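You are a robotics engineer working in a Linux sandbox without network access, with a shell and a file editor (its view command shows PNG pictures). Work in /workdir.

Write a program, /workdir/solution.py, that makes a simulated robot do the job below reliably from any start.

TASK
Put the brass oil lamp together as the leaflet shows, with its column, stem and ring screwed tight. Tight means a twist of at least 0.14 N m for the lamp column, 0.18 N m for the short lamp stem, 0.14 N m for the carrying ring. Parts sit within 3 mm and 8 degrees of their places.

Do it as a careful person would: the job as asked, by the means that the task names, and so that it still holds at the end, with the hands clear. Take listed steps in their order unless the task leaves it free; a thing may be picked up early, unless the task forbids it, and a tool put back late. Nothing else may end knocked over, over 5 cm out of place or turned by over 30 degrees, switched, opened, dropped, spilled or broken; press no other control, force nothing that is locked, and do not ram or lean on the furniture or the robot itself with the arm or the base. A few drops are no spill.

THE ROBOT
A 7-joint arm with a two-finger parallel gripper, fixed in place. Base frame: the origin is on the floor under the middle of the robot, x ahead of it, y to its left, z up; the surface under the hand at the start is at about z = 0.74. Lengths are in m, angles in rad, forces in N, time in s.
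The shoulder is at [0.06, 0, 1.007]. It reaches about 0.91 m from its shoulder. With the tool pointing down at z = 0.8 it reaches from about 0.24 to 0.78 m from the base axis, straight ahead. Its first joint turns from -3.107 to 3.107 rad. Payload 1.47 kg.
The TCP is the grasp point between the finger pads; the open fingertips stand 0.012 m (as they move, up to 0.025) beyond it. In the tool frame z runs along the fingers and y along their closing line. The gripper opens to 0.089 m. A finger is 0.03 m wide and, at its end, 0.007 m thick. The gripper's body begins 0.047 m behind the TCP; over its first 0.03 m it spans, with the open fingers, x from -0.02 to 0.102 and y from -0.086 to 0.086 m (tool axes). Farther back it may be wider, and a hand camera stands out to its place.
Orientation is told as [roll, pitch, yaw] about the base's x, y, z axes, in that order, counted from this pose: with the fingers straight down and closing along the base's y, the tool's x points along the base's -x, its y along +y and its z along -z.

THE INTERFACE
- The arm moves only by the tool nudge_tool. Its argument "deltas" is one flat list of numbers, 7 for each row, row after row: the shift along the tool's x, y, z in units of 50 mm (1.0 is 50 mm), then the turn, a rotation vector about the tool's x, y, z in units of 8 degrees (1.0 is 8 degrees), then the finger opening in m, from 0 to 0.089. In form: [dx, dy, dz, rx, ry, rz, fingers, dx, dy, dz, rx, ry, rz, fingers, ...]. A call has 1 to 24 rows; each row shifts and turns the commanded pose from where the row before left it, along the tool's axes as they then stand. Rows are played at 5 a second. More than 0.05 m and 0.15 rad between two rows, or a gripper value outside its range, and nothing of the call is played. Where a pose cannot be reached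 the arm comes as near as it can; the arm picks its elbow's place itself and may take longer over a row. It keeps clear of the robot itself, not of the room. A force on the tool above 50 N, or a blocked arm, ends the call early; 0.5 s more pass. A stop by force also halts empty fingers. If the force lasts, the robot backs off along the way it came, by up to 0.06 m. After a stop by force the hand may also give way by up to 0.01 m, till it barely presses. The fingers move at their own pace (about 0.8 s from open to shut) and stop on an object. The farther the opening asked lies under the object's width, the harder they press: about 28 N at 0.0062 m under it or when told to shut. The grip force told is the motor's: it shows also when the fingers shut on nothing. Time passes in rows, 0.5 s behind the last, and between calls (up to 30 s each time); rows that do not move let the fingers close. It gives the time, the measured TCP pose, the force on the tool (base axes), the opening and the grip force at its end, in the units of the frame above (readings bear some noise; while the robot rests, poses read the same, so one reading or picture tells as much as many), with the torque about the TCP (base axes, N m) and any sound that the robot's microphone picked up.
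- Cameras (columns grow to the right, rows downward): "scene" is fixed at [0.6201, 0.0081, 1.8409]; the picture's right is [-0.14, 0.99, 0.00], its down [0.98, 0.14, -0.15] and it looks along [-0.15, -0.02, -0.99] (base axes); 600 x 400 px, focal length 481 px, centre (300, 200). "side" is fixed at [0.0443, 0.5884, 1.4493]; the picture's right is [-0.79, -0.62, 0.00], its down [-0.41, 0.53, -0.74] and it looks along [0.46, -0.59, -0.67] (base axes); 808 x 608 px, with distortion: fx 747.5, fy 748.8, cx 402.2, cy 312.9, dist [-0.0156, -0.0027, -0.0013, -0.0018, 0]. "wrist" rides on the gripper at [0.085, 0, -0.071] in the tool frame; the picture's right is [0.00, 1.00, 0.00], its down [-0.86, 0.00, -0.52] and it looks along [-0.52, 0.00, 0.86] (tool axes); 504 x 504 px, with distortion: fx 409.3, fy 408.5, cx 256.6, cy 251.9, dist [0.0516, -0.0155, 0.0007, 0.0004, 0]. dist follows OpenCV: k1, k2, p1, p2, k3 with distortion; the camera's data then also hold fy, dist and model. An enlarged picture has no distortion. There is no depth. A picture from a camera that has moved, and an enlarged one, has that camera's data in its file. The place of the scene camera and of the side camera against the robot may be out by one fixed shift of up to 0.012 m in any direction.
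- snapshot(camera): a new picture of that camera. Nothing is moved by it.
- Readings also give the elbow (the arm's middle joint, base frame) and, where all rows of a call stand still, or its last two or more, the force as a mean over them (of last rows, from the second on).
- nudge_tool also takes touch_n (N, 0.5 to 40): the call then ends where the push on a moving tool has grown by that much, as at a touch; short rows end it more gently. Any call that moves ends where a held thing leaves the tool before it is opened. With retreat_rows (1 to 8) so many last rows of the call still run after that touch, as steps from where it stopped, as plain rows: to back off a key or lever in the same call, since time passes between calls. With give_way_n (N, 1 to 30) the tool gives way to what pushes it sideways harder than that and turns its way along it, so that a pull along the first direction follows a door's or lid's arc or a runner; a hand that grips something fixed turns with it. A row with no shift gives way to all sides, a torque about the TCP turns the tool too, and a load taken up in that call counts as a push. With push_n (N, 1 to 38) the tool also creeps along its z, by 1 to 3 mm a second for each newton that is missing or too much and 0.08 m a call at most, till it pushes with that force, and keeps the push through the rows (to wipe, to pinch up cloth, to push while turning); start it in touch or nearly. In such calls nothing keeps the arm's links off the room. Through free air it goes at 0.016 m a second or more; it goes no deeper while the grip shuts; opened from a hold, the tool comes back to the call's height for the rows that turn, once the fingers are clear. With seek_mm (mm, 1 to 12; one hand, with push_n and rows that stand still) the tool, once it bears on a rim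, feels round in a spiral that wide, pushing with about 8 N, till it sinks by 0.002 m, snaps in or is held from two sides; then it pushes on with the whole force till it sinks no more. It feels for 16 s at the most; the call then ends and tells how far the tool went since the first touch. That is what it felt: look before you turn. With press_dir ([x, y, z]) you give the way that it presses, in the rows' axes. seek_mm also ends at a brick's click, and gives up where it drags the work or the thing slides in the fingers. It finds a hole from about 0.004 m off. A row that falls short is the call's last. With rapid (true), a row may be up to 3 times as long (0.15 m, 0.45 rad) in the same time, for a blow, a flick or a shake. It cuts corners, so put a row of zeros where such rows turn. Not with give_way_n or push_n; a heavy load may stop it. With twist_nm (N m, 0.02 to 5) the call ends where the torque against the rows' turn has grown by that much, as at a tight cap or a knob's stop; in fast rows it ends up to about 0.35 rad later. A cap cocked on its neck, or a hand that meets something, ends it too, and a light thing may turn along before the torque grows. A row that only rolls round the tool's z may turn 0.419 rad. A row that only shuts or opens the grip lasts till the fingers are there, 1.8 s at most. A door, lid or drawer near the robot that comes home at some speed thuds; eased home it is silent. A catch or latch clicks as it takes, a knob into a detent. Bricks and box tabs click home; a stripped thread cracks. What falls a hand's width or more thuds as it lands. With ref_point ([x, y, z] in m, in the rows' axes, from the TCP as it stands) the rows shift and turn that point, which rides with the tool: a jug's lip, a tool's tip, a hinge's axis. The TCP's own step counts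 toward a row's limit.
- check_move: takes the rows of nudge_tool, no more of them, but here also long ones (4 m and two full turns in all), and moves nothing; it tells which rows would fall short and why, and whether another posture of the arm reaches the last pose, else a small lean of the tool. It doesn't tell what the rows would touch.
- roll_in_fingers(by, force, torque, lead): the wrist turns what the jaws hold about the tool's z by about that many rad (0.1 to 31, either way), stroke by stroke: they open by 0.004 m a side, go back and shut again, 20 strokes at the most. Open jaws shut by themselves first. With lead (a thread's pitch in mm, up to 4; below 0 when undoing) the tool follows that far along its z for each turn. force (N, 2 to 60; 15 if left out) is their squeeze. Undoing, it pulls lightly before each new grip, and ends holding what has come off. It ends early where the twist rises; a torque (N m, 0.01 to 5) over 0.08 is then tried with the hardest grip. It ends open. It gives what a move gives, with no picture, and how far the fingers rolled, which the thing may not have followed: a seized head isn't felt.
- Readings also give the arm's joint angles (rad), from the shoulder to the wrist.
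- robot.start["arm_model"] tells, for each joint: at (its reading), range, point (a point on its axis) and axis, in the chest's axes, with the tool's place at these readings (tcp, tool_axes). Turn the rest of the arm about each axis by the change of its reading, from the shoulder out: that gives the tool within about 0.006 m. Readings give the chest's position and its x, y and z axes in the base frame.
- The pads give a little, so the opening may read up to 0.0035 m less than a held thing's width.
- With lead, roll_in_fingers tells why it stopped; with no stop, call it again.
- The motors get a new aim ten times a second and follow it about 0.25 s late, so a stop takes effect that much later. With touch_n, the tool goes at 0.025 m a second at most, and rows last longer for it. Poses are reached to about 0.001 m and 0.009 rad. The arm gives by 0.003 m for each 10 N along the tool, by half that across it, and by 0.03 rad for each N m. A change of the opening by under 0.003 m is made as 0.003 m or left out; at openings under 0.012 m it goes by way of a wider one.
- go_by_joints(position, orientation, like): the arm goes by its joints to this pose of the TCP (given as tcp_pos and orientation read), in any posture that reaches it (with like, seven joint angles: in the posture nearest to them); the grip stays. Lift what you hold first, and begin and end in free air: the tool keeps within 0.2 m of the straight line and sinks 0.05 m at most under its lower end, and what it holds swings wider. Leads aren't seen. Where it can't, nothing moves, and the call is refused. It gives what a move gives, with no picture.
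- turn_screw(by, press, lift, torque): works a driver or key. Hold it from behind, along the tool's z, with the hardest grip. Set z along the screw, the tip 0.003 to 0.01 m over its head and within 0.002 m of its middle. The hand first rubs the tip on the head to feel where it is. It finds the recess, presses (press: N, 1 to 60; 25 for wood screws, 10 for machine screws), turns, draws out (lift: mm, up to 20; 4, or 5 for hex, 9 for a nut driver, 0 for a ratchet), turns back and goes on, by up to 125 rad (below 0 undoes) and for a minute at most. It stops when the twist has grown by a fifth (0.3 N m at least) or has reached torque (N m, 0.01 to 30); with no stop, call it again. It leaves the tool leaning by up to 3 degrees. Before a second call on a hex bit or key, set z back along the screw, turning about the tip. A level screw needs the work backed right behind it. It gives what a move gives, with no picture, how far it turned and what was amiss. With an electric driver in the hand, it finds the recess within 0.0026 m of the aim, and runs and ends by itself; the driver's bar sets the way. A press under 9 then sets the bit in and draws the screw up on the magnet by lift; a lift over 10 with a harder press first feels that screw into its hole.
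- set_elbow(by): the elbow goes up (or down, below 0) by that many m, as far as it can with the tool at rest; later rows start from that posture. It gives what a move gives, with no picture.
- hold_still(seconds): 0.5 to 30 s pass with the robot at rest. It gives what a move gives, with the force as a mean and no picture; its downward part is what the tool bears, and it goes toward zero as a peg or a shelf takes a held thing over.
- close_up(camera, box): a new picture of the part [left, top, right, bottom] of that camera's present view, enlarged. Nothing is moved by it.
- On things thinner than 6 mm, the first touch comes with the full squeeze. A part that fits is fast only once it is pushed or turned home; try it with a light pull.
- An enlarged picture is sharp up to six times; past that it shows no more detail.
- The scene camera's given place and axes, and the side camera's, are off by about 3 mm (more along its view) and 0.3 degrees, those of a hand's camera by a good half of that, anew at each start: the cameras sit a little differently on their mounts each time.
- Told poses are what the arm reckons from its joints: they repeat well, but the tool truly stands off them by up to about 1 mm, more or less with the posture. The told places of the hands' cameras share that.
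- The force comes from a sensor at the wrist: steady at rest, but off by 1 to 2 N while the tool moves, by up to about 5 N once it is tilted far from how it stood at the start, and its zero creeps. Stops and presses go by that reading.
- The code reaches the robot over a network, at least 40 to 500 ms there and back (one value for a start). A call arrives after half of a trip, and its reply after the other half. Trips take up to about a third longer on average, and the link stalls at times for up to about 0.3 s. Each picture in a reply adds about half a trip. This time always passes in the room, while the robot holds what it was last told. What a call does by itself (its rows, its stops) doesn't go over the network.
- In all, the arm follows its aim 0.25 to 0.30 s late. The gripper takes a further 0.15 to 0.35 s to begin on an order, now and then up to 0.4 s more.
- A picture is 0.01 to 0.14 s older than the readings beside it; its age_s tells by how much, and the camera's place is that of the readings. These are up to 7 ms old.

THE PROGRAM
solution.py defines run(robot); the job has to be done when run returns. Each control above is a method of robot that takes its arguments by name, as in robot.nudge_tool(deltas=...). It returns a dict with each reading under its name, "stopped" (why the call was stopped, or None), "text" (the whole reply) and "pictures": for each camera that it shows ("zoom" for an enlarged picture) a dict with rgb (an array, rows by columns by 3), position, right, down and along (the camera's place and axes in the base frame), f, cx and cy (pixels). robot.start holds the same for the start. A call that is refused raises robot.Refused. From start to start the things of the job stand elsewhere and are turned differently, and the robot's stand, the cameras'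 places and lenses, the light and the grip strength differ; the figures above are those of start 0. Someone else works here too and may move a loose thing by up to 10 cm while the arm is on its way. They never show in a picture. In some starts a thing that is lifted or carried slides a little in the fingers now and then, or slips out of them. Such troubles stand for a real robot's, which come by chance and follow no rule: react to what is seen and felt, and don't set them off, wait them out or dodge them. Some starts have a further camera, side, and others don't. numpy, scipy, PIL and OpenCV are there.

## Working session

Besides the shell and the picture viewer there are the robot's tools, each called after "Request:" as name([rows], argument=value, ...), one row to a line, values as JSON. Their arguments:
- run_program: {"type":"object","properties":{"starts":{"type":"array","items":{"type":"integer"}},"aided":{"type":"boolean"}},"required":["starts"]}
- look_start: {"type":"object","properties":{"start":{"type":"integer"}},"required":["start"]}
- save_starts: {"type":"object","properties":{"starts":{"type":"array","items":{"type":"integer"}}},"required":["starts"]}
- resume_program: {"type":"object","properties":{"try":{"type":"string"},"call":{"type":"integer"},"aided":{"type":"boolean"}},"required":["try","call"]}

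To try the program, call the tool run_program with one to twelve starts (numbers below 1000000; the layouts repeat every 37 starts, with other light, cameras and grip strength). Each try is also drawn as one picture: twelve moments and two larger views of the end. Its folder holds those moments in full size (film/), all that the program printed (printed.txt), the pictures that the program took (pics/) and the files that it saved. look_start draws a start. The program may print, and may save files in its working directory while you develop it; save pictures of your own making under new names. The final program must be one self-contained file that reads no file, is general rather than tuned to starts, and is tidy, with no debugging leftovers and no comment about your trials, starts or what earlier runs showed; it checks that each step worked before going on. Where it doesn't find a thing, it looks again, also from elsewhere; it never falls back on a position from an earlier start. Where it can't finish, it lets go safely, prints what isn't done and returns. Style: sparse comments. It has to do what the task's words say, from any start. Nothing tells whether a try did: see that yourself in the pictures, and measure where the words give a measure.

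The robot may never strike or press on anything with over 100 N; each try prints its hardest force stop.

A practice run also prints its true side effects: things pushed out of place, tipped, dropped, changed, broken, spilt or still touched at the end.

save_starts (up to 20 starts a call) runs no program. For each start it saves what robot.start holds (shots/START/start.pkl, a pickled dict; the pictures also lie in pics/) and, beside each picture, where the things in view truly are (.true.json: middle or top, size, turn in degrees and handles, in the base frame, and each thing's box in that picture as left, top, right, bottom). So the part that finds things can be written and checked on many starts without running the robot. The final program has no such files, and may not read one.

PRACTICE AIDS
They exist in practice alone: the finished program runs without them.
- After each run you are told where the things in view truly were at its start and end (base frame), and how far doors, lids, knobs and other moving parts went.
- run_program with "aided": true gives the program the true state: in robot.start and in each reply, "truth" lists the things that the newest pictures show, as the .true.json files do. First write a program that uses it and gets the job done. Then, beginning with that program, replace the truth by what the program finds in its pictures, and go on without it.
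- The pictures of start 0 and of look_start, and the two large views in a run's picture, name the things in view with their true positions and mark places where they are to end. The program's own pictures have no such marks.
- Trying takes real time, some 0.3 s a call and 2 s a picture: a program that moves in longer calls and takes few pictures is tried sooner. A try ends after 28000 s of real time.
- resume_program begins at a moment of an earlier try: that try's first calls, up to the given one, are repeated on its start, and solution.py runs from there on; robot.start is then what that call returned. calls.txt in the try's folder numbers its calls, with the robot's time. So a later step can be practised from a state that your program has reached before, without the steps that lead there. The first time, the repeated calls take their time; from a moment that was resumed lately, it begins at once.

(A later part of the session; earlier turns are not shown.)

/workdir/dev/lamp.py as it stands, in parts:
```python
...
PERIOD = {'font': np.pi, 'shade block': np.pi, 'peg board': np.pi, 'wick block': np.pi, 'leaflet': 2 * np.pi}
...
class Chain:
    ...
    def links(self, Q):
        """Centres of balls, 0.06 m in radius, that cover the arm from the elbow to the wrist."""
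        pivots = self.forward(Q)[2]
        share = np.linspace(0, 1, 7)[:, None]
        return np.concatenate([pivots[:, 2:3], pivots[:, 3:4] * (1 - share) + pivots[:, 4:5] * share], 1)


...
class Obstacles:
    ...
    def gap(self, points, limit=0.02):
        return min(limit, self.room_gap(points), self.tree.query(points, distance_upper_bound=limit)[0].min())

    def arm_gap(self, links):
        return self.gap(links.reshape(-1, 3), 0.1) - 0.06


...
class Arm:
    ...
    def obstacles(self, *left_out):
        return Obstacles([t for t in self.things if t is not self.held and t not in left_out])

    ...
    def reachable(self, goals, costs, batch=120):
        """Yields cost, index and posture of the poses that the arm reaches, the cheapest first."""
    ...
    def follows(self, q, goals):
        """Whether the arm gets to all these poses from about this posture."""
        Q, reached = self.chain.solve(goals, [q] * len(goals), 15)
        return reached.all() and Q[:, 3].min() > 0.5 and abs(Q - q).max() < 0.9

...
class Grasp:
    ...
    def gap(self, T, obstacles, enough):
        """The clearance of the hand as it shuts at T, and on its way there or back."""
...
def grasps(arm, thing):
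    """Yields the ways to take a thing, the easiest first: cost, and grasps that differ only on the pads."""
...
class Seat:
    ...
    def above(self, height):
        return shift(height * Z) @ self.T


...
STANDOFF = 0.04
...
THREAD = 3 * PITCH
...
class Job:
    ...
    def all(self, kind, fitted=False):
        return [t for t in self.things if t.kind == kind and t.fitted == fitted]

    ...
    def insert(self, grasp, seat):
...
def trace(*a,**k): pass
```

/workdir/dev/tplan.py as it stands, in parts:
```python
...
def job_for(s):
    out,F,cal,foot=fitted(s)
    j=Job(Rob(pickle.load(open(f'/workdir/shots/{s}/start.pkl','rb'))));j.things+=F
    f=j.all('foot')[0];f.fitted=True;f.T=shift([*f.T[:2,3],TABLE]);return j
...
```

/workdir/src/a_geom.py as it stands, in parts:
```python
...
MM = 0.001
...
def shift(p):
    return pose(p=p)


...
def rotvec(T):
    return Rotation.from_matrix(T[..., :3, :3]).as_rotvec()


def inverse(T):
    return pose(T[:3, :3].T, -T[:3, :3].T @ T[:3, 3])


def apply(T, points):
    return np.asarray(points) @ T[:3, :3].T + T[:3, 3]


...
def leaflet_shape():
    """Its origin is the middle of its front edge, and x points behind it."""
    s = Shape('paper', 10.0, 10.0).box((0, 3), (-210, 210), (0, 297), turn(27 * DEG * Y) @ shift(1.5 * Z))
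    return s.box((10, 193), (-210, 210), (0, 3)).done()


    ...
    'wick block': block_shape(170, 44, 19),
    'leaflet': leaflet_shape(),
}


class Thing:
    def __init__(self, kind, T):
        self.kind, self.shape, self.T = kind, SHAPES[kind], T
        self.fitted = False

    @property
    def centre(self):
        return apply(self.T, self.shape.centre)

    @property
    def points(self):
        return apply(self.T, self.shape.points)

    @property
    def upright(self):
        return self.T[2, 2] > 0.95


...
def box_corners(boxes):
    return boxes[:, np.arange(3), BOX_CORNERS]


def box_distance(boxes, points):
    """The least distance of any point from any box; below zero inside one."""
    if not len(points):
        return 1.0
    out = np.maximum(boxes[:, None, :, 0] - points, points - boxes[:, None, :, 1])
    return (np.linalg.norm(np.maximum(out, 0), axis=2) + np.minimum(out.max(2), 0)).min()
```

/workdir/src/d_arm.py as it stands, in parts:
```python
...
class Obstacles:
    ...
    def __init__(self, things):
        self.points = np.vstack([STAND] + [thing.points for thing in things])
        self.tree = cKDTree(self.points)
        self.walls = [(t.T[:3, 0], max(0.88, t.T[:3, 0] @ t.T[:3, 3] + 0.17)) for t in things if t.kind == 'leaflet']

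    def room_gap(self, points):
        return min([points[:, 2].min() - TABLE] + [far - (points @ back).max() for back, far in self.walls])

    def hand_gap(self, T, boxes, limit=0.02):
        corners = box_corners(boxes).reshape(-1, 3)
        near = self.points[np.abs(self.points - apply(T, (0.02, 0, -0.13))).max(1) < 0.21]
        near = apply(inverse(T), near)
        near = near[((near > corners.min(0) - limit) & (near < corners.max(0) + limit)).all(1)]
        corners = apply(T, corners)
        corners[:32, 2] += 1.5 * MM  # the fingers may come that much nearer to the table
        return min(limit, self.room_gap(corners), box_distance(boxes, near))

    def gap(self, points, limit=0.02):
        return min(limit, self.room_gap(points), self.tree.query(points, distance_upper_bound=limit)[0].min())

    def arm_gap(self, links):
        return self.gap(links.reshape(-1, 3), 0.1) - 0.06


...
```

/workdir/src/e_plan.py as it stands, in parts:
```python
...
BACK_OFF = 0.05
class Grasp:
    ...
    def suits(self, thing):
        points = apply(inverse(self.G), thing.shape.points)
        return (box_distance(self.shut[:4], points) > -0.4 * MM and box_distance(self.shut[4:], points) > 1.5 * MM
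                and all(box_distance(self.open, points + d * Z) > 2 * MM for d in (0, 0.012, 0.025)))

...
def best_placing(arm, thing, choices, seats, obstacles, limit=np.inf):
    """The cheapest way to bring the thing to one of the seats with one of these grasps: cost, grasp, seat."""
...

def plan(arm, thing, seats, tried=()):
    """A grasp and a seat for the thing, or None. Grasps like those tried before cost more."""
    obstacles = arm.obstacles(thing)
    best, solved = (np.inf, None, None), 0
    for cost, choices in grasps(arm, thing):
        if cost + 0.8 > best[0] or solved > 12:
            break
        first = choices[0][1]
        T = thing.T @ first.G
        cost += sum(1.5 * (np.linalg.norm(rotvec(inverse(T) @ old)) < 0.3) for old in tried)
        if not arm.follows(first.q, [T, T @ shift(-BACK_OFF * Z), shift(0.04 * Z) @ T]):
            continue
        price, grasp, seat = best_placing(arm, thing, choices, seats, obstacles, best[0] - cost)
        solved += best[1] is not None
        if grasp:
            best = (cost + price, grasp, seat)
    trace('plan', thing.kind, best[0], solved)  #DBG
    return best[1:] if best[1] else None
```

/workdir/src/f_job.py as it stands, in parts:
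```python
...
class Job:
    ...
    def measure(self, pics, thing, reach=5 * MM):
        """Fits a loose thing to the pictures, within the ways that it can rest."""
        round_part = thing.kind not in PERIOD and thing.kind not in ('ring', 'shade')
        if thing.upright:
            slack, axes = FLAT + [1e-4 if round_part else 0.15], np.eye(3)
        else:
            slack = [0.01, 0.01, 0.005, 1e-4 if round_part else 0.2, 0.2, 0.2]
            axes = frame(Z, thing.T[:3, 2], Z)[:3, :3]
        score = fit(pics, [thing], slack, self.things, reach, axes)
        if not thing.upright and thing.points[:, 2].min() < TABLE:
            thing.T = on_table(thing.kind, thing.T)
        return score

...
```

```bash
cd /workdir; cat src/b_vision.py src/c_find.py; cat dev/build.py dev/viz.py dev/tscene.py dev/summ.py
```

```text
# ---------------------------------------------------------------- pictures

class Picture:
    def __init__(self, rgb, C, f, cx, cy, seen=None):
        self.rgb, self.C, self.f, self.middle = rgb, C, f, np.array([cx, cy]) - 0.5
        self.seen = np.ones(rgb.shape[:2], np.uint8) if seen is None else seen
        self.tool = None
        self.blurred = {}

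    @property
    def eye(self):
        return self.C[:3, 3]

    def project(self, points):
        v = (np.asarray(points) - self.eye) @ self.C[:3, :3]
        return np.clip(self.middle + self.f * v[..., :2] / np.maximum(v[..., 2:], 0.01), -2e4, 2e4)

    def on_plane(self, pixels, height):
        v = (np.asarray(pixels, float) - self.middle) / self.f
        ray = v @ self.C[:3, :2].T + self.C[:3, 2]
        return self.eye + ray * (height - self.eye[2]) / np.minimum(ray[..., 2:], -0.2)

    def shows(self, points):
        u, v = np.round(self.project(points)).astype(int).T
        h, w = self.seen.shape
        return (u > 1) & (u < w - 2) & (v > 1) & (v < h - 2) & (self.seen[v.clip(0, h - 1), u.clip(0, w - 1)] > 0)

    def mask(self, pieces, T=np.eye(4)):
        mask = np.zeros(self.seen.shape, np.uint8)
        for piece in pieces:
            fill(mask, self.project(apply(T, piece)))
        return mask

    def blank(self, pieces, T=np.eye(4), border=2):
        self.seen[grow(self.mask(pieces, T), border) > 0] = 0

    def smooth(self, sigma):
        sigma = round(2 * sigma) / 2
        if sigma not in self.blurred:
            self.blurred[sigma] = cv2.GaussianBlur(self.rgb.astype(np.float32), (0, 0), max(sigma, 0.7))
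        return self.blurred[sigma]


def fill(mask, pixels):
    cv2.fillConvexPoly(mask, cv2.convexHull(np.round(pixels * 8).astype(np.int32)), 1, shift=3)


def disc(radius):
    return cv2.getStructuringElement(cv2.MORPH_ELLIPSE, (2 * radius + 1, 2 * radius + 1))


def grow(mask, radius):
    return cv2.dilate(mask, disc(radius))


def ramp(value, low, high):
    return np.clip((value - low) / (high - low), 0, 1)


def yellowness(rgb):
    r, g, b = np.moveaxis(np.asarray(rgb, np.float32), -1, 0)
    return (r + g - 2 * b) / (r + g + 2 * b + 12)


def likeness(rgb, colour):
    """From 0 to 1: how much each pixel looks like this material."""
    r, g, b = np.moveaxis(np.asarray(rgb, np.float32), -1, 0)
    yellow, red = yellowness(rgb), (r - g) / (r + g + 12)
    if colour == 'brass':
        return ramp(yellow + 0.3 * np.maximum(0.17 - red, 0) * (yellow > 0.2), 0.38, 0.54)
    if colour == 'small brass':
        return np.maximum(ramp(yellow, 0.2, 0.36), likeness(rgb, 'paper') * ramp(b, 110, 150))
    if colour == 'wood':
        return ramp(yellow, 0.08, 0.18) * ramp(-yellow, -0.54, -0.42) * ramp(red, 0.0, 0.06)
    if colour == 'table':
        return ramp(-red, 0.03, 0.09) * ramp(-yellow, -0.3, -0.2)
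    return ramp(np.minimum(r, b), 70, 105) * ramp(-abs(yellow), -0.2, -0.12) * ramp(red, -0.09, -0.05)


# ---------------------------------------------------------------- fitting edges

def edge_clues(pic, thing, others, reach):
    """Sample points of a thing's edges, their normals, and the picture's steps across them within reach."""
    points, across, rim = thing.shape.outline(apply(inverse(thing.T), pic.eye))
    points, across = apply(thing.T, points), across @ thing.T[:3, :3].T
    keep = np.flatnonzero(pic.shows(points))[:600]
    sight = unit(thing.centre - pic.eye)
    for other in dict.fromkeys([thing, *others]):
        aside = np.linalg.norm(np.cross(other.centre - pic.eye, sight))
        if len(keep) and aside < thing.shape.radius + other.shape.radius:
            back = inverse(other.T)
            probe = points[keep] + 0.2 * MM * across[keep] * rim[keep, None]
            keep = keep[~other.shape.hides(apply(back, probe), apply(back, pic.eye))]
    if len(keep) < 8:
        return None
    points, across, rim = points[keep], across[keep], rim[keep]
    pixel = np.median((points - pic.eye) @ pic.C[:3, 2]) / pic.f
    step = max(reach / 16, 0.6 * pixel)
    n = int(reach / step) + 6
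    offsets = np.arange(-n, n + 1) * step
    uv = pic.project(points[:, None] + offsets[:, None] * across[:, None]).astype(np.float32)
    strip = cv2.remap(pic.smooth(0.7 * step / pixel), uv, None, cv2.INTER_LINEAR, borderMode=cv2.BORDER_REPLICATE)
    seen = cv2.remap(pic.seen, uv, None, cv2.INTER_NEAREST)
    slope = np.linalg.norm(strip[:, 2:] - strip[:, :-2], axis=2)
    before, slope, after = slope[:, 2:-4], slope[:, 3:-3], slope[:, 4:-2]
    peak = (slope > before) & (slope >= after) & (seen[:, 4:-4] > 0)
    places = offsets[4:-4] + step * 0.5 * (after - before) / np.maximum(2 * slope - before - after, 1e-3) * peak
    like = likeness(strip, thing.shape.colour)
    drop = like[:, :-8] - like[:, 8:]
    contrast = slope / (np.linalg.norm(strip[:, 4:-4], axis=2) + 40)
    strength = contrast ** 2 / (contrast ** 2 + 0.07 ** 2)
    strength *= peak * np.where(rim[:, None], np.clip(0.3 + 0.7 * drop, 0.03, 1), 0.3)
    return points, across, rim, places, strength, pixel


def twist_rows(points, across, centre, axes):
    return np.c_[across @ axes, np.cross(points - centre, across) @ axes]


def moved(T, twist, centre, axes):
    return shift(axes @ twist[:3]) @ about(centre, turn(axes @ twist[3:6])) @ T


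def fit(pics, things, slack, others=(), reach=5 * MM, axes=np.eye(3), lens=None):
    """Moves things, as one body, onto their edges in the pictures; gives how well these bear them out.

    slack is how far they may be off along and about the axes. With lens, the same for the hand camera's
    mount, the pictures' cameras are corrected too.
    """
    prior = 1 / np.square(np.r_[slack, [] if lens is None else lens])
    total = np.zeros(len(prior))
    for span in [max(reach / 1.7 ** i, 0.9 * MM) for i in range(int(np.log(reach / MM) / np.log(1.7)) + 3)]:
        centre, views = things[0].centre, []
        for pic, thing in itertools.product(pics, things):
            clues = edge_clues(pic, thing, [*things, *others], span)
            if clues:
                rows = twist_rows(*clues[:2], centre, axes)
                if lens is not None:
                    rows = np.c_[rows, -twist_rows(*clues[:2], pic.eye, pic.C[:3, :3])]
                views.append((rows, *clues[3:]))
        change = np.zeros(len(prior))
        for narrow in (0.5, 0.5, 0.4, 0.4, 0.3, 0.3, 0.25, 0.25):
            H, g = np.diag(prior), -prior * total
            for rows, places, strength, pixel in views:
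                sigma = max(narrow * span, 0.8 * pixel)
                pull = strength * np.exp(-0.5 * ((places - (rows @ change)[:, None]) / sigma) ** 2)
                mass = pull.sum(1) + 1e-9
                weight = mass / (mass + 0.15) * min(0.3, 60 / len(rows)) / sigma ** 2
                H = H + (rows.T * weight) @ rows
                g = g + rows.T @ (weight * (pull * places).sum(1) / mass)
            change = np.linalg.solve(H, g)
        total += change
        for thing in things:
            thing.T = moved(thing.T, change, centre, axes)
        if lens is not None:
            for pic in pics:
                pic.C = pic.C @ shift(change[6:9]) @ turn(change[9:])
    return support(pics, things, others)


def support(pics, things, others=()):
    """The share of the things' silhouette that lies on a step in the pictures; nan if too little is in view."""
    hits = []
    for pic, thing in itertools.product(pics, things):
        clues = edge_clues(pic, thing, [*things, *others], 1.5 * MM)
        if clues:
            _, _, rim, places, strength, pixel = clues
            near = abs(places) < max(0.5 * MM * thing.shape.step ** 0.7, 1.2 * pixel)
            hits.extend(ramp((strength * near).max(1), 0.03, 0.2)[rim])
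    return np.mean(hits) if len(hits) > 20 else np.nan


# ---------------------------------------------------------------- finding things

CELL = 1.25 * MM
PLANE = TABLE + 0.012
INVENTORY = {'leaflet': 1, 'shade block': 1, 'peg board': 1, 'wick block': 1, 'foot': 1, 'font': 1, 'lid': 1,
             'column': 1, 'stem': 1, 'ring': 1, 'shade': 2, 'wick holder': 4}
LYING = {'column': 93, 'stem': 88, 'ring': 99, 'wick holder': 90, 'shade': 90}
PERIOD = {'font': np.pi, 'shade block': np.pi, 'peg board': np.pi, 'wick block': np.pi, 'leaflet': 2 * np.pi}


def on_table(kind, T):
    """The pose T, raised or lowered till the thing rests on the table."""
    return shift((TABLE - apply(T, SHAPES[kind].corners)[:, 2].min()) * Z) @ T


def rest_poses(kind):
    """The ways a thing can rest, round the origin, each with the angle after which it looks the same."""
    poses = [] if kind in ('ring', 'shade') else [(np.eye(4), PERIOD.get(kind, 0))]
    if kind in LYING:
        poses.append((turn(LYING[kind] * DEG * X) @ shift(-SHAPES[kind].centre), 2 * np.pi))
    return [(on_table(kind, T), period) for T, period in poses]


def shades_in(block):
    return [block.T @ shift((x * MM, 0, 6 * MM)) for x in (-45, 45)]


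def plan_view(pics):
    """Pictures taken from one place, redrawn as one that looks straight down on the table."""
    eye = pics[0].eye
    rims = np.vstack([pic.on_plane(BOX_CORNERS[:4, 1:] * pic.seen.shape[::-1], PLANE) for pic in pics])[:, :2]
    low, high = np.maximum(rims.min(0), (-0.1, -0.95)), np.minimum(rims.max(0), (1.15, 0.95))
    rows, columns = np.maximum((high - low) / CELL, 8).astype(int)
    view = Picture(np.zeros((rows, columns, 3), np.uint8), pose(np.c_[Y, X, -Z], eye), (eye[2] - PLANE) / CELL,
                   *((eye[:2] - low) / CELL)[::-1], seen=np.zeros((rows, columns), np.uint8))
    grid = view.on_plane(np.dstack(np.meshgrid(np.arange(columns), np.arange(rows))), PLANE).astype(np.float32)
    for pic in pics:
        uv = pic.project(grid).astype(np.float32)
        seen = cv2.remap(pic.seen, uv, None, cv2.INTER_NEAREST) > 0
        rgb = cv2.remap(pic.smooth(0.4 * pic.f / view.f), uv, None, cv2.INTER_LINEAR, borderMode=cv2.BORDER_REPLICATE)
        view.rgb[seen], view.seen[seen] = rgb[seen], 1
    return view


def table_mask(view):
    green = ((likeness(view.rgb, 'table') > 0.5) & (view.seen > 0)).astype(np.uint8)
    n, labels, stats, _ = cv2.connectedComponentsWithStats(cv2.morphologyEx(green, cv2.MORPH_OPEN, disc(6)))
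    mask = np.zeros_like(green)
    if n > 1:
        large = np.flatnonzero(stats[1:, 4] > 0.05 * stats[1:, 4].max()) + 1
        fill(mask, np.argwhere(np.isin(labels, large)[::3, ::3])[:, ::-1] * 3.0)
    return mask


def match(view, evidence, kind, T, reach):
    """Slides a thing's silhouette over the evidence by up to reach (cells); gives gain, quality and pose."""
    shape = SHAPES[kind]
    outlines = [view.project(apply(T, piece)) for piece in shape.pieces]
    corner = np.floor(np.vstack(outlines).min(0)).astype(int) - 5
    body = np.zeros((np.vstack(outlines).max(0).astype(int) + 7 - corner)[::-1], np.uint8)
    for outline in outlines:
        fill(body, outline - corner)
    kernel = (body - 0.4 * (grow(body, 4) - grow(body, 1))).astype(np.float32)
    offset = np.float32([[1, 0, reach[0] - corner[0]], [0, 1, reach[1] - corner[1]]])
    window = cv2.warpAffine(evidence, offset, (body.shape[1] + 2 * int(reach[0]), body.shape[0] + 2 * int(reach[1])))
    _, gain, _, at = cv2.minMaxLoc(cv2.matchTemplate(window, kernel, cv2.TM_CCORR))
    du, dv = (np.array(at) - reach) * CELL
    T = shift((dv, du, 0)) @ T
    if kind == 'wick holder':
        wick, brass = (cv2.getRectSubPix(view.rgb, (n, n), view.project(apply(T, z * MM * Z)).tolist())
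                       for n, z in ((4, 33), (10, 19)))
        white, yellow = likeness(wick, 'paper').mean(), ramp(yellowness(brass), 0.2, 0.36).mean()
        gain *= (0.3 + 0.7 * ramp(white, 0, 0.5)) * ramp(yellow, 0.1, 0.4)
    return gain, gain / abs(kernel).sum(), T


def best_match(view, evidence, kind, box):
    left, top, width, height = box
    middle = view.on_plane((left + width / 2, top + height / 2), PLANE) * [1, 1, 0]
    reach = np.array([width, height]) // 2 + 2
    results = []
    for rest, period in rest_poses(kind):
        angles = np.arange(0, period, 10 * DEG) if period else [0]
        if kind == 'leaflet':
            angles = heading(middle) + np.arange(-70, 71, 7) * DEG
        gain, quality, T = max((match(view, evidence, kind, shift(middle) @ turn(a * Z) @ rest, reach) for a in angles),
                               key=lambda result: result[0])
        for step in (4, 2, 1):
            centre = apply(T, SHAPES[kind].centre)
            turns = [about(centre, turn(a * DEG * Z)) @ T for a in ((-step, 0, step) if period else (0,))]
            gain, quality, T = max((match(view, evidence, kind, T, np.array([12, 12])) for T in turns),
                                   key=lambda result: result[0])
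        results.append((quality if kind == 'wick holder' else gain * quality * (gain > 0), quality, T))
    return max(results, key=lambda result: result[0])


def find(view, wanted, known):
    """Finds the wanted kinds of things in a plan view, leaving out what the known things account for."""
    found, table = [], grow(table_mask(view), 8)
    for colour in ('paper', 'wood', 'brass', 'small brass'):
        kinds = [kind for kind in wanted if SHAPES[kind].colour == colour]
        if not kinds:
            continue
        like = likeness(view.rgb, colour)
        neutral = likeness(view.rgb, 'paper' if 'brass' in colour else 'brass')
        evidence = (like - (1 - like) * (1 - neutral)) * view.seen * table
        for thing in known + found:
            covered = grow(view.mask(thing.shape.pieces, thing.T), 3) > 0
            if thing.shape.colour != 'wood' or colour == 'wood':
                evidence[covered] = 0
            elif colour == 'small brass':
                evidence[covered] = likeness(view.rgb[covered], 'brass') * 2 - 1
        solid = cv2.morphologyEx((evidence > 0.3).astype(np.uint8), cv2.MORPH_OPEN, disc(1))
        n, labels, stats, _ = cv2.connectedComponentsWithStats(grow(solid, 4))
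        areas = np.bincount(labels[solid > 0], minlength=n) * CELL ** 2
        options = {}
        while kinds:
            for blob, kind in itertools.product(range(1, n), set(kinds)):
                if (blob, kind) not in options and areas[blob] > 0.2 * SHAPES[kind].radius ** 2:
                    options[blob, kind] = best_match(view, evidence, kind, stats[blob, :4])
            good = [key for key, result in options.items()
                    if key[1] in kinds and result[1] > (0.1 if colour == 'paper' else 0.42)]
            if not good:
                break
            blob, kind = max(good, key=lambda key: options[key][0])
            found.append(Thing(kind, options[blob, kind][2]))
            kinds.remove(kind)
            taken = grow(view.mask(found[-1].shape.pieces, found[-1].T), 2) > 0
            evidence[taken] = np.minimum(evidence[taken], 0)
            areas -= np.bincount(labels[taken & (solid > 0)], minlength=n) * CELL ** 2
            options = {key: result for key, result in options.items() if key[0] not in set(labels[taken]) | {blob}}
    return found


import glob,sys
src=''.join(open(f).read() for f in sorted(glob.glob('/workdir/src/*.py')))
open('/workdir/dev/lamp.py','w').write(src+'\ndef trace(*a,**k): pass\n')
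if len(sys.argv)>1:
    if sys.argv[1]=='final': out=''.join(l for l in src.splitlines(True) if '#DBG' not in l).rstrip()+'\n'
    else: out=src.rstrip()+'\n\n'+open(sys.argv[1]).read()
    open('/workdir/solution.py','w').write(out)
import sys;sys.path.insert(0,'/workdir/dev')
import pickle,time,numpy as np,cv2
import lamp as L
from lamp import *
from sheet import sheet
np.set_printoptions(precision=4,suppress=True,linewidth=170)
def topic(z):
    p=Picture(z['rgb'],pose(np.c_[z['right'],z['down'],z['along']],z['position']),z['f'],z['cx'],z['cy']);p.tool=z.get('T');return p
def draw(pic,things,k=1,others=(),gain=1.3):
    im=(255*(pic.rgb[:,:,::-1]/255.)**(1/gain)).astype(np.uint8)
    im[pic.seen==0]=im[pic.seen==0]//2+np.array([60,0,0],np.uint8)
    im=cv2.resize(im,None,fx=k,fy=k,interpolation=cv2.INTER_CUBIC)
    for t in things:
        c=edge_clues(pic,t,[o for o in list(things)+list(others) if o is not t],1.5*MM)
        if not c: continue
        for u,r in zip(pic.project(c[0]),c[2]):
            u=(u+0.5)*k-0.5
            cv2.circle(im,(int(u[0]*8),int(u[1]*8)),7,(255,0,255) if r else (255,255,0),-1,cv2.LINE_AA,3)
    return im
def raw2(d):
    p=Picture(d['rgb'],d['C'].copy(),d['f'],*(d['middle']+0.5),d['seen'].copy());p.tool=d['tool'];return p
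import glob
def data(s): return pickle.load(open(sorted(glob.glob(f'/workdir/runs/*_start{s}/data.pkl'))[-1],'rb'))
def calib(D,verbose=False):
    pics=[raw2(d) for d in D['cal']]
    c=[x for x in D['truth'] if x['name']=='lamp foot'][0]['centre']
    t=Thing('foot',shift([c[0],c[1],TABLE]));C0=pics[0].C.copy()
    s=fit(pics,[t],[0.005,0.005,0.0005,1e-3,1e-3,1e-4],lens=[0.002]*3+[0.005]*3)
    d=inverse(C0)@pics[0].C
    if verbose: print('cal',s,t.T[:3,3],c,d[:3,3]*1000,rotvec(d)/DEG)
    return d,t,pics
from viz import *
NAMES={'lamp foot':'foot','four-beaked oil font':'font','font lid':'lid','lamp column':'column','short lamp stem':'stem','carrying ring':'ring','lamp shade':'shade'}
def scene_view(D):
    ch=Chain(D['start']);pics=[]
    for q,T,zs in D['scene']:
        for z in zs:
            p=topic(z);blank_arm(p,ch,q,T);pics.append(p)
    return plan_view(pics)
def outline(view,things):
    im=(255*(view.rgb[:,:,::-1]/255.)**0.8).astype(np.uint8)
    for t in things:
        cs,_=cv2.findContours(view.mask(t.shape.pieces,t.T),cv2.RETR_LIST,cv2.CHAIN_APPROX_NONE);cv2.drawContours(im,cs,-1,(255,0,255),1)
        cv2.putText(im,t.kind,tuple(view.project(t.centre).astype(int)+[10,-10]),0,0.5,(255,255,0),1)
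    return im
if __name__=='__main__':
  ims=[]
  for s in map(int,sys.argv[1:]):
    D=data(s);t0=time.time();v=scene_view(D);t1=time.time()
    F=find(v,['leaflet','shade block','peg board','wick block'],[])
    F+=[Thing('shade',T) for b in F if b.kind=='shade block' for T in shades_in(b)]
    F+=find(v,['foot','font','lid','column','stem','ring']+['wick holder']*4,F)
    print(s,len(F),round(t1-t0,1),round(time.time()-t1,1))
    e=[]
    for x in D['truth']:
        k=NAMES.get(x['name'],x['name']);c=[(t.centre-x['centre'])*1000 for t in F if t.kind==k]
        e.append(k+':'+(str(np.round(min(c,key=np.linalg.norm)[:2]).astype(int)) if c else 'MISSING'))
    print('  ',' '.join(e));ims.append(outline(v,F))
    pickle.dump([(t.kind,t.T) for t in F],open(f'/workdir/dev/found{s}.pkl','wb'))
  sheet(ims,'/workdir/view/a.png',2,900)
import json,pickle,glob,sys,numpy as np,cv2
def truth(s):
    T=[]
    for c in ('scene','side','wrist'):
        try: t=json.load(open(f'/workdir/shots/{s}/pics/000_{c}.true.json'))['things']
        except FileNotFoundError: continue
        for x in t:
            if not any(y['name']==x['name'] and y['centre']==x['centre'] for y in T): T.append(x)
    return T
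if __name__=='__main__':
  for s in range(20):
    T=truth(s)
    f=lambda x:f"({x['centre'][0]:.2f},{x['centre'][1]:.2f},{x['centre'][2]:.3f}) r{np.hypot(*x['centre'][:2]):.2f} y{x['yaw']:.0f} t{x['tilt']}"
    print('---',s)
    print('  ',' | '.join(x['name'].split()[-1]+' '+f(x) for x in T if x['name'] in('lamp column','short lamp stem','carrying ring')))
    print('  ',' | '.join(x['name'].split()[-1]+f" ({x['centre'][0]:.2f},{x['centre'][1]:.2f}) r{np.hypot(*x['centre'][:2]):.2f} y{x['yaw']:.0f}" for x in T if x['name'] in('lamp foot','four-beaked oil font','font lid','shade block','peg board','leaflet')))
    print('   wicks',' | '.join(f"r{np.hypot(*x['centre'][:2]):.2f} t{x['tilt']}" for x in T if x['name'] in('wick holder',)), {tuple(x['size']) for x in T if x['name']=='lamp column'}, {x['foot_top_z'][0] for x in T if x['name']=='lamp foot'})
```

View /workdir/start0/pics/000_side.png

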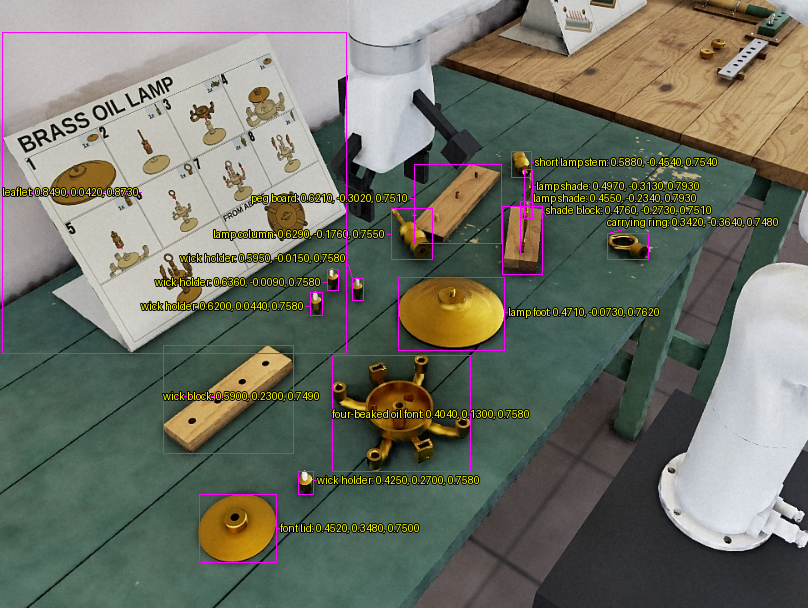

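```bash
cd /workdir/dev; cat tfit.py; cat > /tmp/t1.py <<'E'
import sys;sys.path.insert(0,'/workdir/dev')
from tplan import *
j=job_for(0)
pickle.dump([(t.kind,t.T,t.fitted) for t in j.things],open('/tmp/things0.pkl','wb'))
c=j.all('column')[0];c.T=j.seats('column')[0].T;c.fitted=True;c.T=shift(-THREAD*Z)@c.T
t=j.all('font')[0];arm=j.arm
t0=time.time();cost,choices=next(grasps(arm,t));print(cost,[(round(p,2),g.pad,g.width,g.opening) for p,g in choices],time.time()-t0)
seats=j.seats('font');obs=arm.obstacles(t);g=choices[0][1]
goals=np.array([seat.above(seat.entry) @ g.G for seat in seats])
for n,(cost,i,q) in enumerate(arm.reachable(goals,[s.price for s in seats])):
    s=seats[i];low=s.above(s.fall)@g.G
    print(cost,i,q,obs.arm_gap(arm.chain.links(q)),g.gap(low,obs,0),arm.follows(q,[low,s.above(s.entry+STANDOFF)@g.G]))
    if n>4:break
E
timeout 200 python3 -u /tmp/t1.py 2>&1 | tail -12
```

```text
from tscene import *
def slack_for(t):
    if t.upright: return [0.01,0.01,0.0005,0.003,0.003,0.2 if t.kind in('font','shade') else 1e-4],np.eye(3)
    a=t.T[:3,2];ax=frame(Z,a,np.zeros(3))[:3,:3]
    return [0.01,0.01,0.005,0.2 if t.kind=='ring' else 1e-4,0.2,0.2],ax
def fitted(s,verbose=False):
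    D=data(s);d,foot,cal=calib(D,verbose)
    F=[Thing(*x) for x in pickle.load(open(f'/workdir/dev/found{s}.pkl','rb'))]
    f=[t for t in F if t.kind=='foot'][0];off=(foot.T[:3,3]-f.T[:3,3])*[1,1,0]
    for t in F: t.T=shift(off)@t.T
    out=[]
    for k,x,ps in D['looks']:
        pics=[raw2(p) for p in ps]
        for p in pics: p.C=p.C@d
        t=min((t for t in F if t.kind==k),key=lambda t:np.linalg.norm(t.centre-x['centre']))
        sl,ax=slack_for(t);t0=time.time()
        fit(pics[1:2],[t],sl,F,reach=0.007,axes=ax)
        sc=fit(pics[1:],[t],sl,F,reach=0.007,axes=ax)
        if verbose: print('  ',k.ljust(12),round(sc,2),np.round((t.centre-x['centre'])*1000,1),round(np.arccos(min(1,t.T[2,2]))/DEG,1),x['tilt'],round(time.time()-t0,2))
        out.append((t,x,pics))
    return out,F,cal,foot
if __name__=='__main__':
    ims=[]
    for s in map(int,sys.argv[2:]):
        out,F,cal,foot=fitted(s,True)
        for t,x,pics in out:
            if t.kind in sys.argv[1].split(','): ims+=[draw(p,[t],others=F) for p in pics[1:]]
    sheet(ims,'/workdir/view/a.png',4,480)
0.6104642792868801 [(-0.13, (0.0, 0.014), 0.08, 0.089), (0.03, (0.0, 0.011), 0.08, 0.089), (0.03, (-0.004, 0.011), 0.08, 0.089), (0.03, (-0.004, 0.014), 0.08, 0.089), (0.03, (0.004, 0.011), 0.08, 0.089), (0.03, (0.004, 0.014), 0.08, 0.089), (0.3, (0.0, 0.008), 0.08, 0.089), (0.3, (-0.004, 0.008), 0.08, 0.089)] 0.2715587615966797
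0.6343912821419007 5 [-0.2881 -0.1294  0.0257  2.3111  0.216   0.9709 -1.6946] 0.04000000000000001 0.010397604822087361 True
0.7030018033076655 6 [-0.2888 -0.0971  0.0268  2.2673  0.2004  1.026  -1.9415] 0.04000000000000001 0.010375120533039864 True
0.8578118436010271 17 [-0.0704 -0.1089 -0.0267  2.2833 -0.2077  1.006   1.8507] 0.04000000000000001 0.010397604822087472 True
0.9193662825019657 4 [-0.2786 -0.1614  0.0218  2.3546  0.2177  0.9134 -1.4342] 0.04000000000000001 0.010463525422088574 True
0.9316450276502148 7 [-0.282  -0.0667  0.0265  2.2258  0.1744  1.0758 -2.1782] 0.04000000000000001 0.010397604822087361 True
0.9420860458810353 18 [-0.0739 -0.1414 -0.0251  2.3274 -0.2185  0.9496  1.5992] 0.04000000000000001 0.010375120533039864 True
```

```bash
cd /workdir; sed -i 's/return self.gap(links.reshape(-1, 3), 0.1) - 0.06/return self.gap(links.reshape(-1, 3), 0.15) - 0.06/' src/d_arm.py; python3 dev/build.py; cd dev; timeout 400 python3 -u -m cProfile -s cumtime tplan.py 0 2>&1 | grep -v "^   [a-z ]\{12\} [01]\.[0-9]* \[" | head -60
```

```text
start 0
   column       direct r 0.65 lean 13 -> 80 roll  0 cam +1.0 [ 4. 11.] 0.035 0.015 [-0.3  0.7  0.   1.5  0.   1.1  0.2] [-0.6  1.1  0.1  1.3  0.5  2.1 -2.7] 3.3
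   font         direct r 0.42 lean 10 -> 10 roll  0 cam +0.2 [ 0. 14.] 0.08 0.009 [ 0.3  0.1  0.   2.5  0.2  0.7 -2.5] [-0.3 -0.1  0.   2.3  0.2  1.  -1.7] 0.5
   lid          direct r 0.57 lean  0 ->  0 roll  0 cam +0.0 [0. 8.] 0.024 0.015 [ 0.7  0.5 -0.   2.  -0.   0.7 -2.4] [-0.2 -0.1 -0.   2.3 -0.   1.  -2.5] 0.7
   stem         direct r 0.74 lean  7 -> 80 roll  0 cam -1.0 [0. 8.] 0.027 0.015 [-0.7  0.9 -0.   1.2 -0.   0.8  0.1] [ 0.4  0.5  0.   1.9 -1.   1.8 -0.6] 2.2
   ring         direct r 0.50 lean 38 -> 60 roll  0 cam +0.9 [11.   3.5] 0.0475 0.015 [-0.7  0.8 -0.   1.5 -0.2  1.5 -0.3] [ 0.1 -0.7 -0.4  2.8 -2.2  0.2  2. ] 0.9
   wick holder  direct r 0.50 lean  0 ->  0 roll  0 cam +0.0 [0. 8.] 0.015 0.015 [ 0.6  0.3  0.   2.3  0.   0.6 -2.5] [-0.  -0.2 -0.   2.5 -0.   0.9 -2.4] 64.8
   wick holder  direct r 0.59 lean 10 -> 10 roll  0 cam -0.2 [-4.  8.] 0.015 0.015 [ 0.   0.6 -0.   1.8 -0.   1.  -0.2] [-0.   0.2 -0.   2.  -0.1  1.1 -0.5] 37.9
   wick holder  direct r 0.62 lean  0 ->  0 roll  0 cam +0.0 [-4.  8.] 0.015 0.015 [ 0.1  0.5 -0.   1.9 -0.   0.7 -2.3] [-0.3 -0.3 -0.   2.5 -0.   0.9 -2.6] 31.8
   wick holder  direct r 0.64 lean  0 ->  0 roll  0 cam +0.0 [0. 8.] 0.015 0.015 [-0.   0.6  0.   1.8  0.   0.8 -2.4] [-0.3  0.1 -0.   2.1  0.   0.9 -1.9] 17.3
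   shade        direct r 0.51 lean 30 -> 30 roll  0 cam -0.5 [-4.  8.] 0.002 0.015 [-0.7  0.5  0.   1.7  0.2  1.4  0.4] [-0.3  0.3 -0.   1.7 -0.   1.7 -0.1] 7.9
   shade        direct r 0.59 lean 30 -> 30 roll  0 cam -0.5 [-4.  8.] 0.002 0.015 [-0.7  0.2  0.   2.3 -1.   0.3 -1.8] [-0.1  0.3  0.   1.6  0.1  1.7  0.2] 5.9
         6350001 function calls (6335048 primitive calls) in 176.954 seconds

   Ordered by: cumulative time

   ncalls  tottime  percall  cumtime  percall filename:lineno(function)
    382/1    0.005    0.000  176.960  176.960 {built-in method builtins.exec}
        1    0.006    0.006  176.960  176.960 tplan.py:1(<module>)
       11    0.008    0.001  173.339   15.758 lamp.py:1079(plan)
    36953   14.309    0.000  162.697    0.004 lamp.py:723(hand_gap)
    20336    0.136    0.000  147.863    0.007 lamp.py:989(gap)
      127    0.454    0.004  147.750    1.163 lamp.py:1053(best_placing)
   390980  124.528    0.000  124.528    0.000 {method 'reduce' of 'numpy.ufunc' objects}
    42743   21.154    0.000  112.306    0.003 lamp.py:313(box_distance)
   157398    0.109    0.000   94.699    0.001 {method 'max' of 'numpy.ndarray' objects}
   157497    0.050    0.000   94.590    0.001 _methods.py:41(_amax)
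    65870    3.491    0.000   28.323    0.000 _linalg.py:2623(norm)
      149    0.144    0.001   25.267    0.170 lamp.py:1006(grasps)
     1678    0.012    0.000    5.020    0.003 lamp.py:984(suits)
    37110    0.043    0.000    4.551    0.000 {method 'all' of 'numpy.ndarray' objects}
    46967    0.028    0.000    4.531    0.000 _methods.py:66(_all)
     7786    0.010    0.000    3.527    0.000 {built-in method builtins.all}
     4112    0.030    0.000    3.512    0.001 lamp.py:987(<genexpr>)
   124626    3.042    0.000    3.129    0.000 lamp.py:49(apply)
      279    0.291    0.001    2.275    0.008 lamp.py:652(solve)
     2764    0.025    0.000    2.080    0.001 lamp.py:862(reachable)
      122    0.009    0.000    2.041    0.017 lamp.py:680(postures)
        1    0.000    0.000    1.838    1.838 tplan.py:5(job_for)
        1    0.001    0.001    1.836    1.836 tfit.py:6(fitted)
       56    0.005    0.000    1.819    0.032 __init__.py:1(<module>)
       25    0.126    0.005    1.811    0.072 lamp.py:444(fit)
    474/1    0.005    0.000    1.755    1.755 <frozen importlib._bootstrap>:1349(_find_and_load)
    473/1    0.005    0.000    1.755    1.755 <frozen importlib._bootstrap>:1304(_find_and_load_unlocked)
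    453/1    0.002    0.000    1.755    1.755 <frozen importlib._bootstrap>:911(_load_unlocked)
    368/1    0.004    0.000    1.755    1.755 <frozen importlib._bootstrap_external>:1017(exec_module)
   1117/3    0.002    0.000    1.754    0.585 <frozen importlib._bootstrap>:480(_call_with_frames_removed)
        1    0.000    0.000    1.754    1.754 tfit.py:1(<module>)
        1    0.000    0.000    1.753    1.753 tscene.py:1(<module>)
        1    0.000    0.000    1.752    1.752 viz.py:1(<module>)
        1    0.001    0.001    1.562    1.562 lamp.py:1(<module>)
      294    0.165    0.001    1.541    0.005 lamp.py:402(edge_clues)
     6302    1.141    0.000    1.372    0.000 lamp.py:640(forward)
       12    0.124    0.010    0.851    0.071 lamp.py:145(done)
   139284    0.285    0.000    0.797    0.000 lamp.py:27(pose)
   123741    0.084    0.000    0.752    0.000 {method 'min' of 'numpy.ndarray' objects}
   123840    0.038    0.000    0.668    0.000 _methods.py:45(_amin)
   203335    0.476    0.000    0.650    0.000 _twodim_base_impl.py:176(eye)
     3653    0.181    0.000    0.645    0.000 lamp.py:41(rotvec)
     2527    0.058    0.000    0.634    0.000 lamp.py:697(links)
```

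```bash
cd /workdir; python3 - <<'E'
import re
s=open('src/a_geom.py').read()
old=s[s.index('def box_distance'):]
new='''def box_distance(boxes, points, limit=0.03):
    """The least distance of any point from any box, up to a limit; below zero inside one."""
    points = np.ascontiguousarray(points.T)
    for group in (boxes[:10], boxes[10:]):
        if len(group):
            inside = (points > group[..., 0].min(0)[:, None] - limit) & (points < group[..., 1].max(0)[:, None] + limit)
            near = points[:, inside[0] & inside[1] & inside[2]]
            out = np.array([np.maximum(group[:, k, :1] - near[k], near[k] - group[:, k, 1:]) for k in range(3)])
            most = out.max(0)
            close = most < limit
            limit = (np.linalg.norm(np.maximum(out[:, close], 0), axis=0) + np.minimum(most[close], 0)).min(initial=limit)
    return limit


'''
s=s.replace(old,new)
s=s.replace('''class Thing:
''','''ROUND = ('foot', 'column', 'lid', 'stem', 'wick holder')


class Thing:
''').replace("    'leaflet': leaflet_shape(),\n}\n\n\nROUND","    'leaflet': leaflet_shape(),\n}\nROUND")
open('src/a_geom.py','w').write(s)
s=open('src/d_arm.py').read()
old=s[s.index('    def hand_gap'):s.index('    def gap(self, points')]
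new='''    def hand_gap(self, T, boxes, limit=0.01):
        corners = apply(T, box_corners(boxes).reshape(-1, 3))
        inside = (self.columns > corners.min(0)[:, None] - limit) & (self.columns < corners.max(0)[:, None] + limit)
        near = apply(inverse(T), self.points[inside[0] & inside[1] & inside[2]])
        corners[:32, 2] += 1.5 * MM  # the fingers may come that much nearer to the table
        return min(self.room_gap(corners), box_distance(boxes, near, limit))

'''
s=s.replace(old,new).replace("        self.tree = cKDTree(self.points)\n","        self.columns, self.tree = self.points.T.copy(), cKDTree(self.points)\n")
open('src/d_arm.py','w').write(s)
s=open('src/e_plan.py').read()
s=s.replace('''        return (box_distance(self.shut[:4], points) > -0.4 * MM and box_distance(self.shut[4:], points) > 1.5 * MM
                and all(box_distance(self.open, points + d * Z) > 2 * MM for d in (0, 0.012, 0.025)))''','''        checks = [(self.shut[:4], 0, -0.4), (self.shut[4:], 0, 1.5)] + [(self.open, d, 2) for d in (0, 0.012, 0.025)]
        return all(box_distance(boxes, points + back * Z, 3 * MM) > least * MM for boxes, back, least in checks)''')
old=s[s.index('def plan('):]
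new='''def plan(arm, thing, seats, tried=()):
    """A grasp and a seat for the thing, or None. Grasps like those tried before cost more."""
    obstacles = arm.obstacles(thing)
    best, weighed, rivals = (np.inf, None, None), {}, 0
    for cost, choices in itertools.islice(grasps(arm, thing), 150 if seats else 0):
        if cost + 0.8 > best[0] or rivals > 12:
            break
        rivals += best[1] is not None
        first = choices[0][1]
        T = thing.T @ first.G
        cost += sum(1.5 * (np.linalg.norm(rotvec(inverse(T) @ old)) < 0.3) for old in tried)
        if not arm.follows(first.q, [T, T @ shift(-BACK_OFF * Z), shift(0.04 * Z) @ T]):
            continue
        fresh = []
        for price, grasp in choices:
            key = (grasp.opening, *np.round(grasp.G[2 if thing.kind in ROUND else slice(3)], 3).ravel())
            if cost + price < weighed.get(key, np.inf):
                weighed[key] = cost + price
                fresh.append((price, grasp))
        if fresh:
            price, grasp, seat = best_placing(arm, thing, fresh, seats, obstacles, best[0] - cost)
            if grasp:
                best = (cost + price, grasp, seat)
    trace('plan', thing.kind, best[0], rivals)  #DBG
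    return best[1:] if best[1] else None


'''
s=s.replace(old,new)
open('src/e_plan.py','w').write(s)
s=open('src/f_job.py').read()
s=s.replace("round_part = thing.kind not in PERIOD and thing.kind not in ('ring', 'shade')","round_part = thing.kind in ROUND")
open('src/f_job.py','w').write(s)
E
python3 dev/build.py; cd dev; timeout 500 python3 -u tplan.py 0 4 2>&1 | grep -v "^   [a-z ]\{12\} [01]\.[0-9]* \[" | head -60
```

```text
start 0
   column       direct r 0.65 lean 13 -> 80 roll  0 cam +1.0 [ 4. 11.] 0.035 0.015 [-0.3  0.7  0.   1.5  0.   1.1  0.2] [-0.6  1.1  0.1  1.3  0.5  2.1 -2.7] 0.4
   font         direct r 0.42 lean 10 -> 10 roll  0 cam +0.2 [ 0. 14.] 0.08 0.009 [ 0.3  0.1  0.   2.5  0.2  0.7 -2.5] [-0.3 -0.1  0.   2.3  0.2  1.  -1.7] 0.1
   lid          direct r 0.57 lean  0 ->  0 roll  0 cam +0.0 [0. 8.] 0.024 0.015 [ 0.7  0.5 -0.   2.  -0.   0.7 -2.4] [-0.2 -0.1 -0.   2.3 -0.   1.  -2.5] 0.1
   stem         direct r 0.74 lean  7 -> 80 roll  0 cam -1.0 [0. 8.] 0.027 0.015 [-0.7  0.9 -0.   1.2 -0.   0.8  0.1] [ 0.4  0.5  0.   1.9 -1.   1.8 -0.6] 0.4
   ring         direct r 0.50 lean 38 -> 60 roll  0 cam +0.9 [11.   3.5] 0.0475 0.015 [-0.7  0.8 -0.   1.5 -0.2  1.5 -0.3] [ 0.1 -0.7 -0.4  2.8 -2.2  0.2  2. ] 0.3
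   wick holder  direct r 0.50 lean  0 ->  0 roll  0 cam +0.0 [0. 8.] 0.015 0.015 [ 0.6  0.3  0.   2.3  0.   0.6 -2.5] [-0.  -0.2 -0.   2.5 -0.   0.9 -2.4] 0.7
   wick holder  direct r 0.59 lean 10 -> 10 roll  0 cam -0.2 [0.  6.5] 0.015 0.015 [-0.   0.6 -0.   1.8 -0.   1.  -0. ] [ 0.   0.1 -0.   2.1 -0.2  0.9 -1.5] 1.3
   wick holder  direct r 0.62 lean  0 ->  0 roll  0 cam +0.0 [0. 8.] 0.015 0.015 [ 0.1  0.5 -0.   1.9 -0.   0.7 -2.5] [-0.3 -0.3 -0.   2.5 -0.   0.9 -1.8] 0.5
   wick holder  direct r 0.64 lean  0 ->  0 roll  0 cam +0.0 [0. 8.] 0.015 0.015 [-0.   0.6  0.   1.8  0.   0.8 -2.6] [-0.3  0.1 -0.   2.1  0.   0.9 -1.4] 0.4
   shade        direct r 0.51 lean 30 -> 30 roll  0 cam -0.5 [-4.  8.] 0.002 0.015 [-0.7  0.5  0.   1.7  0.2  1.4  0.4] [-0.3  0.3 -0.   1.7 -0.   1.7 -0.1] 0.9
   shade        direct r 0.59 lean 30 -> 30 roll  0 cam -0.5 [-4.  8.] 0.002 0.015 [-0.7  0.2  0.   2.3 -1.   0.3 -1.8] [-0.1  0.3  0.   1.6  0.1  1.7  0.2] 0.8
start 4
   column       direct r 0.80 lean 34 -> 60 roll 10 cam +0.9 [8. 5.] 0.035 0.015 [ 0.4  1.1 -0.2  1.  -0.5  0.9 -1.2] [ 0.5  0.7 -0.   2.4  0.2 -0.9 -0. ] 0.9
   font         direct r 0.53 lean  0 ->  0 roll  0 cam +0.0 [ 0. 14.] 0.08 0.009 [1.2 0.4 0.  2.1 0.  0.6 0. ] [ 0.4  0.5  0.   1.5  0.   1.2 -1.7] 0.1
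   lid          direct r 0.45 lean  0 ->  0 roll  0 cam +0.0 [0. 8.] 0.024 0.015 [ 0.7  0.2  0.   2.5  0.   0.5 -2.5] [ 0.4  0.5  0.   1.5  0.   1.2 -2.4] 0.1
   stem         direct r 0.77 lean  8 -> 80 roll  0 cam -1.0 [-4.  8.] 0.027 0.015 [ 0.   1.2  0.   0.8  0.1  1.2 -1.7] [ 0.9  0.7 -0.   1.7 -1.4  1.5 -0.8] 0.4
   ring NONE 0.1
   wick holder  direct r 0.55 lean  0 ->  0 roll  0 cam +0.0 [0. 8.] 0.015 0.015 [ 0.7  0.4  0.   2.1  0.   0.6 -2.4] [ 0.5  0.3  0.   1.8  0.   1.  -2.6] 0.6
   wick holder  direct r 0.63 lean 10 -> 10 roll  0 cam -0.2 [0.  6.5] 0.015 0.015 [ 0.7  0.6 -0.1  1.8 -0.2  0.7 -1.8] [ 0.4  0.3 -0.   1.9 -0.1  0.8 -2.5] 3.5
   wick holder  direct r 0.64 lean  0 ->  0 roll  0 cam +0.0 [0. 8.] 0.015 0.015 [ 0.8  0.6 -0.   1.7 -0.   0.8 -2.4] [ 0.5  0.8 -0.   1.2  0.   1.2 -1.9] 0.4
   wick holder  direct r 0.76 lean  0 ->  0 roll  0 cam +0.0 [0. 8.] 0.015 0.015 [ 0.8  1.2 -0.   0.8  0.   1.2 -2.4] [ 0.4  0.8 -0.   1.1  0.   1.3 -2.1] 1.6
   shade        direct r 0.61 lean 30 -> 30 roll  0 cam +0.5 [4. 8.] 0.002 0.015 [-0.1  0.8  0.   1.3  0.3  1.5 -2.6] [ 0.5  0.1  0.   2.1 -0.   0.4  0. ] 0.6
   shade        direct r 0.67 lean 30 -> 30 roll  0 cam +0.5 [4. 8.] 0.002 0.015 [-0.   0.4  0.1  2.  -0.9  0.5  1.5] [ 0.3  0.2  0.1  2.   0.2  0.4 -0.4] 0.8
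```

```bash
cd /workdir; python3 dev/build.py dev/dbg.py; python3 -c "import solution"
```

```text
(no output)
```

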